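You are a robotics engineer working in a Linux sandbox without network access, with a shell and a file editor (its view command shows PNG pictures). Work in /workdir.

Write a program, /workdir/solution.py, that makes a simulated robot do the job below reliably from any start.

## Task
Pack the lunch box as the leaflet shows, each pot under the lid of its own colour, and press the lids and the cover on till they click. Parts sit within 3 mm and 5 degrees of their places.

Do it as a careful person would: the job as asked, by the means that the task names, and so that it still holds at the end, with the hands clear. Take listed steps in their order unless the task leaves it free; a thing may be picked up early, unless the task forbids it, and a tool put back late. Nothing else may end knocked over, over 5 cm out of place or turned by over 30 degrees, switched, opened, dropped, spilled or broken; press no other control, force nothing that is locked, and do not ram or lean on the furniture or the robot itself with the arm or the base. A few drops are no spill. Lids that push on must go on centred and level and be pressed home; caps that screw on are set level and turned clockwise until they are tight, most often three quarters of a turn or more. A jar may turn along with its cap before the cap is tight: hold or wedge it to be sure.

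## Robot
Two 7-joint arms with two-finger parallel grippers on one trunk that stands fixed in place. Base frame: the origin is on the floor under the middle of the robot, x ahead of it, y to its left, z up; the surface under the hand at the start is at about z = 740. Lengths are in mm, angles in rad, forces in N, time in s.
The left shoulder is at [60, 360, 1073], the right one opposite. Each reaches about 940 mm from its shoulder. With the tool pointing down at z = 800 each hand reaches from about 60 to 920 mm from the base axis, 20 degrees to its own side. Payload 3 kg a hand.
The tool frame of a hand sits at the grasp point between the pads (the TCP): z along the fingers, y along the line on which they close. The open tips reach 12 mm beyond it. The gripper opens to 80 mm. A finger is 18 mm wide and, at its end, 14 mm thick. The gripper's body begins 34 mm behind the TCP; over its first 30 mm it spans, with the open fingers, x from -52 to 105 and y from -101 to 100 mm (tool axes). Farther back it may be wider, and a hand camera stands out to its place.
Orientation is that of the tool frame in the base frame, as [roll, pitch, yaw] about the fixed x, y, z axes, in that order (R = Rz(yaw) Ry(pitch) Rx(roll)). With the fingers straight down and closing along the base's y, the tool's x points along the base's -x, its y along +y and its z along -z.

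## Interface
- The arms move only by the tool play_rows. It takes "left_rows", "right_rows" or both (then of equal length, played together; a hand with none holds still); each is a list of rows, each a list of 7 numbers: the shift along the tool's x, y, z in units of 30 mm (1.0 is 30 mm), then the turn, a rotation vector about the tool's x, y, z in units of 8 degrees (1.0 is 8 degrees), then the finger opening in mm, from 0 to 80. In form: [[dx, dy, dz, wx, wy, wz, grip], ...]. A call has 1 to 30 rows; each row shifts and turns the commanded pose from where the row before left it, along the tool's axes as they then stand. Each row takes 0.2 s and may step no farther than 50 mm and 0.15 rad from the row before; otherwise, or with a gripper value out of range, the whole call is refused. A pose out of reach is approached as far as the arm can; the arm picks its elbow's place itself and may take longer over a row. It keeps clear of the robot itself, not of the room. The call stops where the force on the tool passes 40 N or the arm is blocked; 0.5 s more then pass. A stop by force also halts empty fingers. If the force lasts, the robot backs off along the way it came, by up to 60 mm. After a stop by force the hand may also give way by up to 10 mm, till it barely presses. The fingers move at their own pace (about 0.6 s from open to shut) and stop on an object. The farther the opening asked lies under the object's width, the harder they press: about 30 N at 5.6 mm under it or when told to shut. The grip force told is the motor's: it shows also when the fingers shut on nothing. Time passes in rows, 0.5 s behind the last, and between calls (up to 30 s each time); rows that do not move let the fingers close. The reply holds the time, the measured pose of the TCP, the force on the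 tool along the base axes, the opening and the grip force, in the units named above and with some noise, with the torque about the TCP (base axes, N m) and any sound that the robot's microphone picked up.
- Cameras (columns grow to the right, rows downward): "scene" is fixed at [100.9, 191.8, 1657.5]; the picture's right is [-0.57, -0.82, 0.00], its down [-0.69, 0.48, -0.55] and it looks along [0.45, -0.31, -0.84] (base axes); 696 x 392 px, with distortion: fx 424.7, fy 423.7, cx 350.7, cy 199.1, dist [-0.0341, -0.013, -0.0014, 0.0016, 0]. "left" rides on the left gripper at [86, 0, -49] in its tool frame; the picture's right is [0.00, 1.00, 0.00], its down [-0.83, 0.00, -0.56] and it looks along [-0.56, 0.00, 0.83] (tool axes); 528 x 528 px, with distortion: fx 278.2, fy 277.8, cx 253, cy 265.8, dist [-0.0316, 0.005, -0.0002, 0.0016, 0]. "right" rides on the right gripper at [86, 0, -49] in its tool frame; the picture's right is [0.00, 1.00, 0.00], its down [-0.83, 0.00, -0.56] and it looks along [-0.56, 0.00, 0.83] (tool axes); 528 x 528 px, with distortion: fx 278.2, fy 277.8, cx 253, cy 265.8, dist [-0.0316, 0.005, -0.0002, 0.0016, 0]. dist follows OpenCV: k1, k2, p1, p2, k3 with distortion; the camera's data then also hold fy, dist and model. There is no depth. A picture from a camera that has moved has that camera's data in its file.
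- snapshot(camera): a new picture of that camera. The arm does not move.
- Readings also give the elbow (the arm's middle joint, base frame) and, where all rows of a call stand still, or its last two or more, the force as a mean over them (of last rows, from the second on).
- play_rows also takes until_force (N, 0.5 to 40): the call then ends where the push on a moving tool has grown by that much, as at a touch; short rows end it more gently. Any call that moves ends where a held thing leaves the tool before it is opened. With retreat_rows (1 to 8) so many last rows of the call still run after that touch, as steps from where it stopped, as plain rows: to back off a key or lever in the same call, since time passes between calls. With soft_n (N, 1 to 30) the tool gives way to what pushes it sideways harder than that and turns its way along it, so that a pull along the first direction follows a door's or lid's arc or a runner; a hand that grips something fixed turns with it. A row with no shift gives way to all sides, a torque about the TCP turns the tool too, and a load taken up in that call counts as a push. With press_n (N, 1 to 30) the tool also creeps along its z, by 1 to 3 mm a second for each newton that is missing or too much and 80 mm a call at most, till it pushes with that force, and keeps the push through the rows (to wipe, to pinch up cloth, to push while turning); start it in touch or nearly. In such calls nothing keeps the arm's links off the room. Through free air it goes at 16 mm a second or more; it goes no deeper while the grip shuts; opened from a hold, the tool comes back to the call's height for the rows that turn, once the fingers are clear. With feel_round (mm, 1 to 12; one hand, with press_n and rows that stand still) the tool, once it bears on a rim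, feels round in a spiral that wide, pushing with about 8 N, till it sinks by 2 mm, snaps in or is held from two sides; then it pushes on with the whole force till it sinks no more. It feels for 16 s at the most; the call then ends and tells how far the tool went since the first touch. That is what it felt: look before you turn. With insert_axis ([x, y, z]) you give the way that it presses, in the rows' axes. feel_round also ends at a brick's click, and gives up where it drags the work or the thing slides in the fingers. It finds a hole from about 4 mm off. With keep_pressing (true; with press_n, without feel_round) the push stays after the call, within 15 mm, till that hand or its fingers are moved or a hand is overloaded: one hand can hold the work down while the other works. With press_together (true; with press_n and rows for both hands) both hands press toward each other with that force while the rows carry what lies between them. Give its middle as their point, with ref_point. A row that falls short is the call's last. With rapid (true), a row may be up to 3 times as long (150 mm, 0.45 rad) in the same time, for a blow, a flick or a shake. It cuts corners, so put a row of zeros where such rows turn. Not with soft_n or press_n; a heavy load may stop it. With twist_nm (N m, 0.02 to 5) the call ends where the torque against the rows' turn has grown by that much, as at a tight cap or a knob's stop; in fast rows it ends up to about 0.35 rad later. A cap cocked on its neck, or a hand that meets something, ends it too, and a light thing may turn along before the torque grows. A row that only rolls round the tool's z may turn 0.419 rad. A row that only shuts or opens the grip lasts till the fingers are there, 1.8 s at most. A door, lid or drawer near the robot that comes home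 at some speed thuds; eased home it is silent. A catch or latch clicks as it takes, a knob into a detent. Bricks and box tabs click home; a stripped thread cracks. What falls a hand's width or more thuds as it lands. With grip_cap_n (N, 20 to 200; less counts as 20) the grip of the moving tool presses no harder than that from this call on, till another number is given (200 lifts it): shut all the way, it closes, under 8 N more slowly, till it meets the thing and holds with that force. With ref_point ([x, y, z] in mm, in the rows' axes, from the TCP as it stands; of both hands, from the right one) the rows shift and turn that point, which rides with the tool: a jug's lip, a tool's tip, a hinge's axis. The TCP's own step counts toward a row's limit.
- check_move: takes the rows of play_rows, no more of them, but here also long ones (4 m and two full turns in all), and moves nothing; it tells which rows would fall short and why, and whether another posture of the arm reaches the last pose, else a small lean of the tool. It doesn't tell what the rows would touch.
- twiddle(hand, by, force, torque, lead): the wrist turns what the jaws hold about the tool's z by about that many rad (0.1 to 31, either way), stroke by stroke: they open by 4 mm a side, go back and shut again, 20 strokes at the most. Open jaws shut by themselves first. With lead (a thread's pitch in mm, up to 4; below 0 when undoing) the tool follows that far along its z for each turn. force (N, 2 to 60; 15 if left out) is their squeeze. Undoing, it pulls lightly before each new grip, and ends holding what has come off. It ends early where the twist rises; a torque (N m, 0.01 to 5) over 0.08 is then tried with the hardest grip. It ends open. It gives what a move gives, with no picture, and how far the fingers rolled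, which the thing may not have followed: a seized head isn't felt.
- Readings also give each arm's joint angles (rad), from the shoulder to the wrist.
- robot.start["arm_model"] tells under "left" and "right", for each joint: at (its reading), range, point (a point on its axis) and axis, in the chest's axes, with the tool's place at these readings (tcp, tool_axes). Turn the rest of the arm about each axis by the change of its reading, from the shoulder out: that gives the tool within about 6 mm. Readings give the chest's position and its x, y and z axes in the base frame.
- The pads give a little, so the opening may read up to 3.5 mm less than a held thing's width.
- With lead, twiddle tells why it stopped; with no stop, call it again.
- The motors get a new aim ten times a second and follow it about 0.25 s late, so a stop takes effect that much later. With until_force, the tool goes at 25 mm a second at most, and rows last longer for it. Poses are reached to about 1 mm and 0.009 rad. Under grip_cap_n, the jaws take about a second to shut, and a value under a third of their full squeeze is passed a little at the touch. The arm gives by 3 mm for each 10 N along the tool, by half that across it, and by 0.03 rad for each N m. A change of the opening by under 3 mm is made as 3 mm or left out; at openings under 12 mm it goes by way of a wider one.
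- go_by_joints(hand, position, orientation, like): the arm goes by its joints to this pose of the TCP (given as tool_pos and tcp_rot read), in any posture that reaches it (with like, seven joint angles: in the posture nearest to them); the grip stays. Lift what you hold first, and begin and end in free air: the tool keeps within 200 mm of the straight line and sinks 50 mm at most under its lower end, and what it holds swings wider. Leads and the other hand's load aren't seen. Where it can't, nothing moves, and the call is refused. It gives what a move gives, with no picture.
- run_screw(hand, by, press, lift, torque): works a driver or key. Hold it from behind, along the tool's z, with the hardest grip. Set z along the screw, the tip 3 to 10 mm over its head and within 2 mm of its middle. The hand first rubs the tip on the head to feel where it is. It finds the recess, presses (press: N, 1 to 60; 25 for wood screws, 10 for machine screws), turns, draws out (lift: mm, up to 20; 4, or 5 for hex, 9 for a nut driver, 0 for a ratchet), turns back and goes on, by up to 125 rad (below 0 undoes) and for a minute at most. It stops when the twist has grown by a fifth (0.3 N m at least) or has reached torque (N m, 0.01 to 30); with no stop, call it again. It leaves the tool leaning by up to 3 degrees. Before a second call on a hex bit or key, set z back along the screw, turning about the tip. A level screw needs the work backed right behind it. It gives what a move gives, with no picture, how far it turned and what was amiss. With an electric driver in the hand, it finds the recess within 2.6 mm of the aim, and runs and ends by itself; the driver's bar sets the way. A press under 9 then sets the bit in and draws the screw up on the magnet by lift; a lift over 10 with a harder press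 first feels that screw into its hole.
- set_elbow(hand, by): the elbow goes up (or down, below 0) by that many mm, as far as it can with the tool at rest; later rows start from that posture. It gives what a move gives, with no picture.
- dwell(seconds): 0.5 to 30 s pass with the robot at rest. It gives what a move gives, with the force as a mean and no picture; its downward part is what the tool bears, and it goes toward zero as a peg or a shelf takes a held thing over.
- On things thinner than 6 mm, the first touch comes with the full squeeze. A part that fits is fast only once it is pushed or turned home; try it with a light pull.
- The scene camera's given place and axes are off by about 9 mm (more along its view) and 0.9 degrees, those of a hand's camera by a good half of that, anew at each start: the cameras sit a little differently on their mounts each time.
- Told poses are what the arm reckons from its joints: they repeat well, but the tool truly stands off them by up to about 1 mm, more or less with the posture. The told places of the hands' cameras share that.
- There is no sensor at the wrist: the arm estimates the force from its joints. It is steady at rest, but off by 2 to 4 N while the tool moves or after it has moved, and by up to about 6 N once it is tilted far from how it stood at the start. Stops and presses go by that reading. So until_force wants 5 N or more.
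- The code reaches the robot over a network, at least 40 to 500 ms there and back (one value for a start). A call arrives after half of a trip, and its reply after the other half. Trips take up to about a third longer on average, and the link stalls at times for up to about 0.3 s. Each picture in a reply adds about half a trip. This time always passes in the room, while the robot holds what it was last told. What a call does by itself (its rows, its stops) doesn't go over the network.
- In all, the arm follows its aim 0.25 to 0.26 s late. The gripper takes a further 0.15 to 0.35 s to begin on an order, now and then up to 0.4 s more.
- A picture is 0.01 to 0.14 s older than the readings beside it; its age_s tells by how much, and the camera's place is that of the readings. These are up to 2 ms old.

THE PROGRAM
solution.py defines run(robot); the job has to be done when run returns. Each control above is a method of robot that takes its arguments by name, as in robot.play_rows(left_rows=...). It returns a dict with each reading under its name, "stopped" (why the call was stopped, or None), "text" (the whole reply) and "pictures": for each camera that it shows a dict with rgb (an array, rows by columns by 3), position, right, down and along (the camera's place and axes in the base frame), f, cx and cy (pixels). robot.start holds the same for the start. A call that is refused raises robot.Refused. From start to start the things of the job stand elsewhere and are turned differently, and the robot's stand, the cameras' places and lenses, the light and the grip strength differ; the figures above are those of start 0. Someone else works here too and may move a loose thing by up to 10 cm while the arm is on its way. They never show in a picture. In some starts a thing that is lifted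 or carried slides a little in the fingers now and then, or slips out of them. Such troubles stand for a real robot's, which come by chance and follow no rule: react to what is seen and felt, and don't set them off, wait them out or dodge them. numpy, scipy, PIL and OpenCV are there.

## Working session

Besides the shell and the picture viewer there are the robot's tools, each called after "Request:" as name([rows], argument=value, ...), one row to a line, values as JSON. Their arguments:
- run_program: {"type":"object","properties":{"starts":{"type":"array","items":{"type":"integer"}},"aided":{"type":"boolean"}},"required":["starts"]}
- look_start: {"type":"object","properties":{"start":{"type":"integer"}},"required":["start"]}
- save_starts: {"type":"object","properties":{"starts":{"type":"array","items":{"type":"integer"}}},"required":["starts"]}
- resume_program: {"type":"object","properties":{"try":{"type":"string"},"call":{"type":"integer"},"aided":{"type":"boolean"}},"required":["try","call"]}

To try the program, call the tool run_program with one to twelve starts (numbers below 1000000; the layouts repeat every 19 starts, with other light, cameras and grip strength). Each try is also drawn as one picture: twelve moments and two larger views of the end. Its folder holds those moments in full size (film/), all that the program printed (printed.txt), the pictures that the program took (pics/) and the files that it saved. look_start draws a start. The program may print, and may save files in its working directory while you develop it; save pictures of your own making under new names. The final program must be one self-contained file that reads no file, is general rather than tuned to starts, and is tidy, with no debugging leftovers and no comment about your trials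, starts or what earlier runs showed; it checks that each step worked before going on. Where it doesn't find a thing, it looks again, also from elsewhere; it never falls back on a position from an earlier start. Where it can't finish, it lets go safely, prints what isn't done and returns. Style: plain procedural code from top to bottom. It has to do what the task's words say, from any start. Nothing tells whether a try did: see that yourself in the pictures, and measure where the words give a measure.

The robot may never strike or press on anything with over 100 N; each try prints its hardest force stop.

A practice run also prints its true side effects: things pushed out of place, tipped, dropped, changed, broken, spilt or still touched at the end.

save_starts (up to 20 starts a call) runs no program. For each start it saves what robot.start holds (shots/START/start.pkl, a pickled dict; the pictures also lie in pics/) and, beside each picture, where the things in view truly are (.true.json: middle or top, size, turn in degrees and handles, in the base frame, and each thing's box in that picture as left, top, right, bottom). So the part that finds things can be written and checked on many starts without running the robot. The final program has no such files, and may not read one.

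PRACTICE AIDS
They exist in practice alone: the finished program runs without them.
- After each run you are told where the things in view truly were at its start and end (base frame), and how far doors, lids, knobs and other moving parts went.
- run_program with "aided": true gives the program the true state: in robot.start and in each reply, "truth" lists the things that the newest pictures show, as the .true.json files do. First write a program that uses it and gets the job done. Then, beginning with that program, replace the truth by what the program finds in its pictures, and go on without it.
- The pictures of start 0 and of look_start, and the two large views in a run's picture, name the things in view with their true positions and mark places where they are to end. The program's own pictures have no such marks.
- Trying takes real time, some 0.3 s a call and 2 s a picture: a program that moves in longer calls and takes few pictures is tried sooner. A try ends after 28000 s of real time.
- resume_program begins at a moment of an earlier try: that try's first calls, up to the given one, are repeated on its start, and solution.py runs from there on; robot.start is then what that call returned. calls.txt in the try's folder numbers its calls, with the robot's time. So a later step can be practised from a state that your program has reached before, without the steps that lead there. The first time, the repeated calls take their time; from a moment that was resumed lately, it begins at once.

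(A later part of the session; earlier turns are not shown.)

```bash
cd /workdir && ls && cat mk.sh && wc -l src/* src_v2/* && cat src/1_head.py
```

```text
__pycache__
ba.py
col.py
dev_survey.py
dev_tail.py
e1.py
exp.sh
exp_head.py
geo.py
ik.py
lib0.py
m1.py
m2.py
m3.py
m4.py
m8.npy
mk.sh
ml.py
mont.py
off.py
pics
rep.sh
runs
sh.py
shots
solution.py
src
src_v1
src_v2
start0
t1.py
t10.py
t11.py
t12.py
t13.py
t14.py
t15.py
t16.py
t17.py
t18.py
t19.py
t2.py
t20.py
t21.py
t22.py
t23.py
t24.py
t25.py
t3.py
t4.py
t5.py
t6.py
t7.py
t8.py
t9.py
tr.py
view
#!/bin/sh
cd /workdir
for f in src/[0-9]_*.py; do cat $f; printf '\n\n'; done | python3 -c "
import sys,re
s=re.sub(r'\n{4,}','\n\n\n',sys.stdin.read()).rstrip()+'\n'; sys.stdout.write(s)" > solution.py
[ "$1" = final ] || cat ${1:-dev_tail.py} >> solution.py
python3 -m py_compile solution.py
   207 src/1_head.py
   134 src/2_motion.py
   425 src/3_vision.py
   134 src/4_room.py
    95 src/5_looking.py
    92 src/6_planning.py
   253 src/7_handling.py
   155 src_v2/1_head.py
   131 src_v2/2_motion.py
   306 src_v2/3_vision.py
   110 src_v2/4_room.py
    90 src_v2/5_looking.py
    92 src_v2/6_planning.py
   253 src_v2/7_handling.py
  2477 total
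"""Pack the lunch box as its leaflet shows: dividers, pots, lids, ice pack, spoon, cover.

Lengths are in mm and angles in degrees.  A pose is a 4 x 4 matrix in the base frame.  A thing's own frame
sits in the middle of its underside, with x along its length.
"""
from functools import lru_cache
from types import SimpleNamespace

import cv2
import numpy as np
from scipy.optimize import least_squares
from scipy.spatial import ConvexHull
from scipy.spatial.transform import Rotation

TABLE = 740.0
HANDS = ("right", "left")
OTHER = {"right": "left", "left": "right"}
SHOULDER = {"right": np.array([60.0, -360.0, 1073.0]), "left": np.array([60.0, 360.0, 1073.0])}
WRIST_TURN = {"right": (-108.0, 198.0), "left": (-198.0, 108.0)}   # hand's yaw against the arm's bearing
PARKED = {"right": (380.0, -600.0), "left": (380.0, 560.0)}
HIGH = 1020.0                                                       # above everything on the table
TIP = 12.0                                                          # finger tips beyond the grasp point
CAMERA = np.array([86.0, 0.0, -48.7])                               # nominal place in the tool frame
UP = np.array([0.0, 0.0, 1.0])
COLOURS = ("red", "yellow", "green", "blue")

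W = SimpleNamespace()                                               # all that is known about robot and table


class Trouble(Exception):
    """A step that cannot be carried through."""


class Slipped(Exception):
    """The held thing has left the fingers."""


# ---------------------------------------------------------------- poses and solids

def frame(x=0.0, y=0.0, z=0.0, yaw=0.0, pitch=0.0, roll=0.0):
    T = np.eye(4)
    T[:3, :3] = Rotation.from_euler("xyz", [roll, pitch, yaw], degrees=True).as_matrix()
    T[:3, 3] = x, y, z
    return T


def hand_pose(x, y, z, yaw, lean=0.0):
    """Fingers down; the camera looks along the yaw, and a positive lean makes it look more steeply down."""
    return frame(x, y, z, yaw) @ frame(pitch=180.0 + lean)


def shifted(T, dx=0.0, dy=0.0, dz=0.0):
    return frame(dx, dy, dz) @ T


def at_height(T, z):
    return shifted(T, dz=z - T[2, 3])


def apply(T, points):
    return np.asarray(points, float) @ T[:3, :3].T + T[:3, 3]


def inverse(T):
    return np.linalg.inv(T)


def wrap(angle, period=360.0):
    return (angle + period / 2) % period - period / 2


def heading(T):
    return np.degrees(np.arctan2(-T[0, 1], T[1, 1]))


def tilt(T):
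    """How far a thing is from upright."""
    return np.degrees(np.arccos(np.clip(T[2, 2], -1, 1)))


def slant(T):
    """How far a tool is from pointing straight down."""
    return 180 - tilt(T)


def swung(T, axis, towards, spare=0.0):
    """The pose, turned about its origin the shortest way till an axis is within `spare` of a direction."""
    normal = np.cross(axis, towards)
    angle = np.arctan2(np.linalg.norm(normal), axis @ towards) - np.radians(spare)
    turn = np.eye(4)
    turn[:3, :3] = Rotation.from_rotvec(normal / (np.linalg.norm(normal) + 1e-12) * max(angle, 0.0)).as_matrix()
    return frame(*T[:3, 3]) @ turn @ frame(*-T[:3, 3]) @ T


def plumb(T, spare=0.0):
    return swung(T, T[:3, 2], -UP, spare)


def gap(A, B):
    return np.linalg.norm(A[:2, 3] - B[:2, 3])


def solid(points):
    points = np.asarray(points, float)
    return SimpleNamespace(points=points, faces=np.unique(ConvexHull(points).equations.round(6), axis=0))


def block(xs, ys, zs):
    return solid([(x, y, z) for x in xs for y in ys for z in zs])


def rounded(length, width, radius, levels, x=0.0):
    """A block with round corners; levels are pairs of a height and of how far the side is set in there."""
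    points = []
    for z, inset in levels:
        for k, (sx, sy) in enumerate(((1, 1), (-1, 1), (-1, -1), (1, -1))):
            for a in np.radians(np.linspace(0, 90, 4) + 90 * k):
                r = max(radius - inset, 0.1)
                points.append((x + sx * (length / 2 - inset - r) + r * np.cos(a),
                               sy * (width / 2 - inset - r) + r * np.sin(a), z))
    return solid(points)


def turned(levels, x=0.0, stretch=1.0):
    """A round body; levels are pairs of a height and a radius."""
    angles = np.radians(np.arange(0, 360, 9))
    return solid([(x + stretch * r * np.cos(a), r * np.sin(a), z) for z, r in levels for a in angles])


# ---------------------------------------------------------------- the kit and the leaflet's plan

def part(colour, outline, size, seat=None, hold=None, fit=None, rest=0.0, period=180.0, body=None, marks=()):
    """outline: the solids of that colour; seat: the place in the box; rest: how high above the table it waits;
    period: the turn after which it looks the same (0 for round things); marks: what tells its way up."""
    body = body or outline
    return SimpleNamespace(colour=colour, outline=outline, body=body, size=size, seat=seat, hold=hold, fit=fit,
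                           rest=rest, period=period, marks=marks,
                           corners=np.concatenate([shape.points for shape in body]))


def hold(width, tips, slack, x=0.0):
    """The width between the pads, the height of their tips on the thing and how much they open to let it go."""
    return SimpleNamespace(width=width, tips=tips, slack=slack, x=x)


def way_in(entry, stop, short, play):
    """Heights in the box of a thing's underside: where it may first touch and where it is let go.
    short: how far above that it still counts as in; play: its room to the sides."""
    return SimpleNamespace(entry=entry, stop=stop, short=short, play=play)


def slot(z):
    """Lines across a divider's slot, each with the direction in which it faces."""
    return [(np.linspace((-9, 0, z + dz), (9, 0, z + dz), 24), (0, side, 0)) for dz in (-3, 0, 3) for side in (-1, 1)]


def spokes(inner, outer, z, facing):
    """Lines across the food in a pot or the inner edge of a lid."""
    return [(apply(frame(yaw=turn), np.linspace((inner, 0, z), (outer, 0, z), 24)), (0, 0, facing))
            for turn in range(0, 360, 30)]


FLOOR, RIM, FLANGE, CROSS, PARTITION, POCKET = 4.0, 26.0, 17.5, -26.4, 38.9, 65.4
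CELLS = {"red": (-59.4, 31.0), "yellow": (6.6, 31.0), "green": (-59.4, -31.0), "blue": (6.6, -31.0)}
HANDLE = rounded(70, 14, 2.5, [(41, 0), (55.2, 0), (57, 1.8)])
KIT = {
    "box": part("teal", [block((-97, 97), (-66.5, 66.5), (15.5, FLANGE)),
                         rounded(187, 126, 5, [(2, 2), (4, 0), (24.8, 0), (RIM, 1.2)])], (194, 133, RIM), period=360.0,
                body=[block((-93.5, 93.5), (60, 63), (0, RIM)), block((-93.5, 93.5), (-63, -60), (0, RIM)),
                      block((90.5, 93.5), (-63, 63), (0, RIM)), block((-93.5, -90.5), (-63, 63), (0, RIM)),
                      block((37.6, 40.2), (-63, 63), (0, RIM)), block((-92, 92), (-62, 62), (0, FLOOR - 1))]),
    "rack": part("wood", [block((-72, 72), (-34, 34), (0, 12))], (144, 68, 12)),
    "white divider": part("white", [block((-63.5, 63.5), (-2, 2), (0, 32))], (127, 4, 32), frame(CROSS, 0, FLOOR),
                          hold(4, 18, 10), way_in(RIM, FLOOR, 12, 0.8), rest=4.0, marks=slot(25)),
    "orange divider": part("orange", [block((-59.5, 59.5), (-2, 2), (0, 32))], (119, 4, 32), frame(CROSS, 0, FLOOR, 90),
                           hold(4, 18, 10, x=15), way_in(36, FLOOR, 12, 0.8), rest=4.0, marks=slot(7)),
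}
for _colour in COLOURS:
    KIT[_colour + " pot"] = part(_colour, [turned([(0, 23.3), (1.3, 24.5), (40, 24.5), (42, 23.0)])], (49, 49, 42),
                                 frame(*CELLS[_colour], FLOOR), hold(49, 33.5, 6), way_in(36, FLOOR, 12, 1.5),
                                 period=0.0, marks=spokes(0, 17, 41, 1))
for _colour in COLOURS:
    KIT[_colour + " lid"] = part(_colour, [turned([(0, 27.8), (11, 27.8), (12, 26.9)])], (55.5, 55.5, 12),
                                 frame(*CELLS[_colour], FLOOR + 33), hold(55.5, 2, 5), way_in(46, 40, 2.5, 1.2),
                                 period=0.0, marks=spokes(17, 25.5, 0, -1))
KIT["ice pack"] = part("ice", [rounded(116.4, 47.4, 4, [(0, 4), (1.2, 1.2), (4, 0), (30, 0), (32.8, 1.2), (34, 4)])],
                       (116, 47, 34), frame(POCKET, 0, FLOOR, 90), hold(47, 27, 3), way_in(RIM, 11, 6, 1.2))
KIT["spoon"] = part("white", [rounded(66, 12, 2, [(0, 1.2), (1.2, 0), (10.8, 0), (12, 1.2)], x=-17),
                              turned([(2.5, 8), (5, 11.5), (10, 14.5)], x=31, stretch=1.3)], (100, 29, 12),
                    frame(POCKET, 0, FLOOR + 28, 90), hold(12, 6.5, 6, x=-3), way_in(38, 32, 4.5, 1.2), period=360.0)
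KIT["cover"] = part("teal", [HANDLE], (194, 133, 57), frame(0, 0, FLANGE), hold(14, 44, 14), way_in(RIM, 21, 2.5, 1.0),
                    body=[HANDLE, block((-97, 97), (-66.5, 66.5), (0, 41))])
STEPS = [name for name, thing in KIT.items() if thing.hold]


def middle(name, T):
    """The middle of the coloured part of a thing."""
    points = np.concatenate([shape.points for shape in KIT[name].outline])
    return apply(T, (points.min(0) + points.max(0)) / 2)


def lowest(name, T):
    return apply(T, KIT[name].corners)[:, 2].min()


def on_table(name, T):
    return shifted(T, dz=TABLE - lowest(name, T))
```

```bash
cd /workdir && cat src/2_motion.py && cat src/4_room.py && cat src/5_looking.py
```

```text
# ---------------------------------------------------------------- moving the arms

def measured(hand):
    """The tool's pose as last read, in the frame that the hand camera's places are told in."""
    T = np.eye(4)
    T[:3, :3] = Rotation.from_euler("xyz", W.reply[hand + "_tcp_rot"]).as_matrix()
    T[:3, 3] = W.reply[hand + "_tool_pos"] - W.reading_offset[hand]
    return T


def opening(hand):
    return W.reply[hand + "_gripper_width"]


def stretch(hand, T):
    """How far the wrist is from the shoulder with the tool at this pose; the arm is straight at 719."""
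    flange = T[:3, 3] - 207 * T[:3, 2] - SHOULDER[hand]
    outward = flange - T[:3, 2] * (flange @ T[:3, 2])
    return np.linalg.norm(flange - 88 * outward / np.linalg.norm(outward))


def bearing(hand, T):
    x, y = T[:2, 3] - SHOULDER[hand][:2]
    return np.degrees(np.arctan2(y, x))


def wrist_turn(hand, T):
    middle = np.mean(WRIST_TURN[hand])
    return middle + wrap(heading(T) - bearing(hand, T) - middle)


def in_reach(hand, T, longest=707.0):
    low, high = WRIST_TURN[hand]
    return 230 < stretch(hand, T) < longest and low + slant(T) / 3 < wrist_turn(hand, T) < high - slant(T) / 3


def drawn_in(hand, T, longest=698.0):
    """The pose, moved towards the shoulder as far as it takes to be within reach."""
    inward = SHOULDER[hand][:2] - T[:2, 3]
    while stretch(hand, T) > longest:
        T = shifted(T, *(inward / np.linalg.norm(inward)))
    return T


def between(hand, A, B, step=30.0):
    """Poses from A to B along a straight line; the hand turns the way round that its wrist allows."""
    yaw = wrist_turn(hand, plumb(B)) + bearing(hand, B) - wrist_turn(hand, plumb(A)) - bearing(hand, A)
    lean = Rotation.from_matrix((frame(yaw=yaw) @ A)[:3, :3].T @ B[:3, :3]).as_rotvec()
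    turn = abs(np.radians(yaw)) + np.linalg.norm(lean)
    count = max(1, int(np.ceil(max(np.linalg.norm(B[:3, 3] - A[:3, 3]) / step, turn / 0.14))))
    longest = max(700.0, stretch(hand, A), stretch(hand, B)) + 2
    poses = []
    for t in np.arange(1, count + 1) / count:
        T = frame(yaw=t * yaw) @ A
        T[:3, :3] = T[:3, :3] @ Rotation.from_rotvec(t * lean).as_matrix()
        T[:3, 3] = (1 - t) * A[:3, 3] + t * B[:3, 3]
        poses.append(drawn_in(hand, T, longest))
    return poses


def play(hand, poses, **options):
    """Lead the hand through the poses; tells whether it got through without a stop."""
    for first in range(0, len(poses), 30):
        rows = []
        for T in poses[first:first + 30]:
            step = inverse(W.aim[hand]) @ T
            turn = np.degrees(Rotation.from_matrix(step[:3, :3]).as_rotvec())
            rows.append([float(v) for v in (*(step[:3, 3] / 30), *(turn / 8), W.grip[hand])])
            W.aim[hand] = T
        W.reply = W.robot.play_rows(**{hand + "_rows": rows}, **options)
        W.snapped |= "snap" in W.reply["text"] or "click" in W.reply["text"]
        stopped = W.reply["stopped"] or np.linalg.norm(measured(hand)[:3, 3] - W.aim[hand][:3, 3]) > 12
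        if stopped:
            W.aim[hand] = measured(hand)
        if W.held and opening(W.held.hand) < W.held.width - 3:
            raise Slipped
        if stopped:
            return False
    return True


def move(hand, *targets, step=30.0, **options):
    poses = [W.aim[hand]]
    for T in targets:
        poses += between(hand, poses[-1], T, step)
    return play(hand, poses[1:] + poses[-1:], **options)


def lower(hand, z, force=7.0, step=3.0):
    """Sink straight down to a height, or till something bears the hand; tells whether it got there."""
    drop = measured(hand)[2, 3] - z
    count = max(1, int(np.ceil(drop / step)))
    return play(hand, [shifted(W.aim[hand], dz=-drop * (k + 1) / count) for k in range(count)], until_force=force)


def rise(hand, by, step=8.0):
    return move(hand, shifted(W.aim[hand], dz=by), step=step)


def line_up(hand, goal, within, point=np.eye(4), above=10.0):
    """Come down to a pose so that a point of the tool is off by no more than `within`; False at a touch.

    The joints stop a little off their aims each time, so the tool bobs up and down till it stops well.
    """
    aim, wanted = goal, goal @ point
    if not move(hand, shifted(aim, dz=above), step=8, until_force=8):
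        return False
    for _ in range(10):
        if not play(hand, [shifted(aim, dz=dz) for dz in (4, 2, 0, 0)], until_force=8):
            return False
        reached = measured(hand) @ point
        shift, turn = wanted[:2, 3] - reached[:2, 3], wrap(heading(wanted) - heading(reached))
        if np.linalg.norm(shift) < within and abs(turn) < 0.8 * within:
            break
        aim = frame(*(wanted[:2, 3] + 0.6 * shift), 0, 0.6 * turn) @ frame(*-wanted[:2, 3]) @ aim
    return True


def set_grip(hand, width):
    W.grip[hand] = float(np.clip(width, 0, 80))
    play(hand, [W.aim[hand]] * 3)


def park(hand):
    home = hand_pose(*PARKED[hand], HIGH, 0)
    if gap(W.aim[hand], home) > 20:
        move(hand, drawn_in(hand, at_height(W.aim[hand], HIGH)), home)


def take_turn(hand):
    """One arm works at a time; the other one waits out of the way."""
    park(OTHER[hand])


# ---------------------------------------------------------------- room for the hand

CELL, CORNER, TALL = 6.0, np.array([150.0, -850.0]), 250.0
GRID = CORNER + CELL * np.moveaxis(np.mgrid[:170, :250], 0, -1)


def map_clutter(views):
    """How high other things may stand: space is free where a picture sees the table or the kit through it."""
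    masks = []
    for view in views:
        table = (likeness(view, cv2.GaussianBlur(view.rgb, (3, 3), 0), "table")[0] > 0.5).astype(np.uint8)
        kit = np.zeros_like(table)
        for name, T in W.things.items():
            corners = np.concatenate([shape.points for shape in KIT[name].body + KIT[name].outline])
            paint(kit, project(view, apply(T, corners)), 1)
        _, labels, stats, _ = cv2.connectedComponentsWithStats(table | cv2.dilate(kit, square(9)), connectivity=4)
        clear = ((labels > 0) & (stats[labels, cv2.CC_STAT_AREA] > 5000)).astype(np.uint8)
        masks.append(cv2.erode(cv2.dilate(clear, square(5)), square(9)))
    heights = np.zeros(GRID.shape[:2], np.float32)
    standing = np.ones(heights.shape, bool)
    for z in range(0, 120, 8):
        points = np.column_stack([GRID[standing], np.full(standing.sum(), TABLE + z)])
        seen, free = np.zeros((2, len(points)), bool)
        for view, mask in zip(views, masks):
            pixels = project(view, points)
            inside = in_picture(view, pixels)
            columns, rows = pixels[inside].round().astype(int).T
            free[inside] |= mask[rows, columns] > 0
            seen |= inside & ~hidden(view, points, ignore=KIT)
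        standing[standing] = seen & ~free
        heights[standing] = z + 8
    heights[heights > 110] = TALL
    x = GRID[..., 0]
    front = np.where((heights == TALL) & (x > 740), x, 2000).min(0)  # at the back stand leaflets, leaning away
    front = cv2.erode(front[None], np.ones((1, 21), np.uint8))
    slope = np.where((front > 770) & (x >= front), (x - front + CELL) / np.tan(np.radians(23)), TALL)
    return np.minimum(heights, slope).astype(np.float32)


def height_map(ignore=()):
    """The heights of the clutter and of the kit above the table, with a margin all round."""
    heights = W.clutter.copy()
    for name, T in W.things.items():
        for shape in KIT[name].body if name not in ignore else ():
            layer, points = np.zeros_like(heights), apply(T, shape.points)
            paint(layer, ((points[:, :2] - CORNER) / CELL)[:, ::-1], points[:, 2].max() - TABLE)
            heights = np.maximum(heights, layer)
    return cv2.dilate(heights, square(3))


def sheet(xs, ys, z):
    """Points that cover a rectangle."""
    spans = [np.linspace(low, high, int((high - low) / 9) + 2) for low, high in (xs, ys)]
    return np.array([(x, y, z) for x in spans[0] for y in spans[1]])


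HAND_BODY = np.concatenate([sheet((-19, 19), (-101, 101), -36), sheet((-26, 26), (-101, 101), -70),
                            sheet((-31, 31), (-101, 101), -110), sheet((-46, 46), (-46, 46), -112),
                            sheet((-46, 46), (-46, 46), -170), sheet((-56, -32), (-14, 14), -46),
                            sheet((70, 108), (-14, 14), -50)])


@lru_cache(None)
def finger_points(width):
    """The tips and knuckles of the fingers in the tool frame."""
    finger = np.concatenate([sheet((-9, 9), (0, 14), TIP), sheet((-10, 10), (10, 27), -20)]) + (0, width / 2, 0)
    return np.concatenate([finger, finger * (1, -1, 1)])


def headroom(heights, points):
    """For each point, how far it is above what stands there; a bare table leaves all the room needed."""
    rows, columns = np.clip(((points[:, :2] - CORNER) / CELL).round().astype(int), 0, np.array(heights.shape) - 1).T
    below = heights[rows, columns]
    return np.where(below > 0, points[:, 2] - TABLE - below, 999.0)


def awkwardness(hand, T, width, maps):
    """How much speaks against working with the tool at this pose; with no width the fingers are sure of room."""
    body = apply(T, HAND_BODY)
    if not in_reach(hand, T) or body[:, 2].min() < TABLE + 2:
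        return np.inf
    cost = 0.05 * max(0, stretch(hand, T) - 640) + 0.01 * abs(wrist_turn(hand, T) - np.mean(WRIST_TURN[hand]))
    cost += 0.5 * slant(T) + 80 * sum(gap(T, old) < 15 and np.linalg.norm((T - old)[:3, :3]) < 0.5 for old in W.failed)
    for heights, weight in zip(maps, (1.0, 0.1)):
        cost += weight * 8 * np.clip(4 - headroom(heights, body).min(), 0, 25)
        if width:
            cost += weight * 6 * np.clip(3 - headroom(heights, apply(T, finger_points(width))).min(), 0, 10)
    return cost


def room_maps(name):
    heights = height_map(ignore=(name,))
    return heights, cv2.dilate(heights, square(5))


def crowding(name, T, width):
    """How much of the fingers would be inside the table, the clutter or the rest of the kit."""
    finger = np.mgrid[-9:10:3, 0:15:2.8, TIP:-25:-4].reshape(3, -1).T
    finger[:, 1] = width / 2 + finger[:, 1] * (1 + np.maximum(0, -6 - finger[:, 2]) / 30)
    points = apply(T, np.concatenate([finger, finger * (1, -1, 1)]))
    inside = (points[:, 2] < TABLE - 1) | (headroom(W.clutter, points) < 0)
    for other, pose in W.things.items():
        for shape in KIT[other].body if other != name and gap(pose, T) < 190 else ():
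            inside |= (apply(inverse(pose), points) @ shape.faces[:, :3].T + shape.faces[:, 3]).max(1) < 0.3
    return 20 * inside.sum() ** 0.5


def clearance(hand, T, heights):
    """How far the hand and what it holds are above everything, with the tool at this pose."""
    points = [HAND_BODY, finger_points(W.grip[hand])]
    if W.held and W.held.hand == hand:
        length, width, _ = KIT[W.held.name].size
        underside = sheet((-length / 2, length / 2), (-width / 2, width / 2), 0)
        points += [apply(W.held.pose, underside), apply(W.held.pose, KIT[W.held.name].corners)]
    return headroom(heights, apply(T, np.concatenate(points))).min()


def in_the_clear(hand, T):
    """The pose, brought within reach and raised above what stands near it."""
    return drawn_in(hand, shifted(T, dz=np.clip(12 - clearance(hand, drawn_in(hand, T), height_map()), 0, HIGH - T[2, 3])))


def travel(hand, target):
    """Up, across and down, no higher than it takes to clear everything; the last stretch may be felt along."""
    heights, start = height_map(), W.aim[hand]
    level = max(start[2, 3], target[2, 3])
    for T in between(hand, start, target, 12):
        level = max(level, min(HIGH, T[2, 3] + 22 - clearance(hand, T, np.maximum(heights, 35))))
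    legs = [drawn_in(hand, at_height(T, level)) for T in (start, target)]
    doubt = min(8 - clearance(hand, target, heights), level - target[2, 3])
    if doubt <= 0:
        return all(move(hand, T) for T in (*legs, target))
    legs.append(drawn_in(hand, shifted(target, dz=doubt)))
    return all(move(hand, T) for T in legs) and move(hand, target, step=5, until_force=9)
# ---------------------------------------------------------------- looking round

SURVEY = {"left": ((540, 200, 25), (740, 400, 15), (760, 200, 15), (760, -30, 15)),          # x, y and lean
          "right": ((520, -700, 25), (540, -450, 25), (760, -450, 15), (760, -170, 15), (540, -130, 25))}
CLOSE = ((-90, 0), (-90, 28), (0, 0), (90, 0), (90, 28), (180, 0))                           # turn and lean
WIDE = ((-70, 12), (20, 12), (110, 12))


def survey(shift=(0, 0)):
    """Pictures of the whole table from above."""
    views = []
    for hand, spots in SURVEY.items():
        take_turn(hand)
        move(hand, drawn_in(hand, at_height(W.aim[hand], HIGH)))
        for x, y, lean in spots:
            move(hand, drawn_in(hand, hand_pose(x + shift[0], y + shift[1], HIGH, 0, lean)))
            views.append(snapshot(hand))
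    return views


def circle(hand, T, height, stations):
    """Pictures of a place from several sides."""
    take_turn(hand)
    W.grip[hand], views = 80.0, []
    for turn, lean in stations:
        yaw = bearing(hand, T) + (turn if hand == "right" else -turn)
        pose = frame(*T[:2, 3], TABLE + height, yaw) @ hand_pose(1.6 * lean, 0, -lean / 3, 0, lean)
        travel(hand, in_the_clear(hand, pose))
        views.append(snapshot(hand))
    return views


def get_bearings():
    """Find the box, calibrate both hand cameras on it, then find the parts and map what else is there."""
    for shift in ((0, 0), (-50, 60), (30, -70), (-80, -40)):
        W.things = {}
        views = survey(shift)
        W.balance = {hand: white_balance([view for view in views if view.hand == hand]) for hand in HANDS}
        box = find_box(views)
        if box is None:
            continue
        W.things["box"] = box
        W.clutter = map_clutter(views)
        close = {hand: circle(hand, box, 120, CLOSE) for hand in HANDS}
        if all(calibrate(hand, [view for view in views if view.hand == hand], close[hand], box) for hand in HANDS):
            break
    else:
        raise Trouble("the box was not found")
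    W.things["box"] = box_way_round(close["right"] + close["left"], W.things["box"])
    for name in STEPS:
        T = detect(views, name)
        if T is not None:
            W.things[name] = T
    dividers = [T for name, T in W.things.items() if KIT[name].rest]
    if len(dividers) == 2:
        W.things["rack"] = frame(*np.mean(dividers, axis=0)[:2, 3], TABLE, heading(dividers[0]))
    W.clutter = map_clutter(views + close["right"] + close["left"])


def note(name, T):
    """Note a new pose of a thing; what is packed goes with the box."""
    if name == "box":
        T = min((T, T @ frame(yaw=180)), key=lambda pose: abs(wrap(heading(pose) - heading(W.things["box"]))))
        for other in W.packed:
            W.things[other] = T @ inverse(W.things["box"]) @ W.things[other]
    W.things[name] = T


def spot(view, name):
    """Correct a thing's pose from one picture; tells whether it is there."""
    T = fit([view], name, W.things[name])
    share, expected = support([view], name, T)
    if share < 0.5 or expected < 30:
        return False
    note(name, T)
    return True


def search(hand, name):
    """Find a thing that is not where it was: from above its old place, else all over the table, then close by."""
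    find, T = detect if name == "box" else locate, None
    old = W.things[name] if name == "box" else W.things.pop(name, None)
    if old is not None:
        T = find(circle(hand, old, 220, WIDE), name)
    for shift in ((0, 0), (-60, 70)):
        if T is None:
            T = find(survey(shift), name)
    if T is None:
        raise Trouble(f"the {name} was not found")
    note(name, T)
    if name != "box":
        hand = min(HANDS, key=lambda hand: np.linalg.norm(T[:3, 3] - SHOULDER[hand]) + 150 * (hand == "left"))
        views = circle(hand, frame(*middle(name, T)), middle(name, T)[2] - TABLE + 100, CLOSE)
        closer = locate(views, name, [T])
        W.things[name] = right_way_up(views, name, T if closer is None else closer)
```

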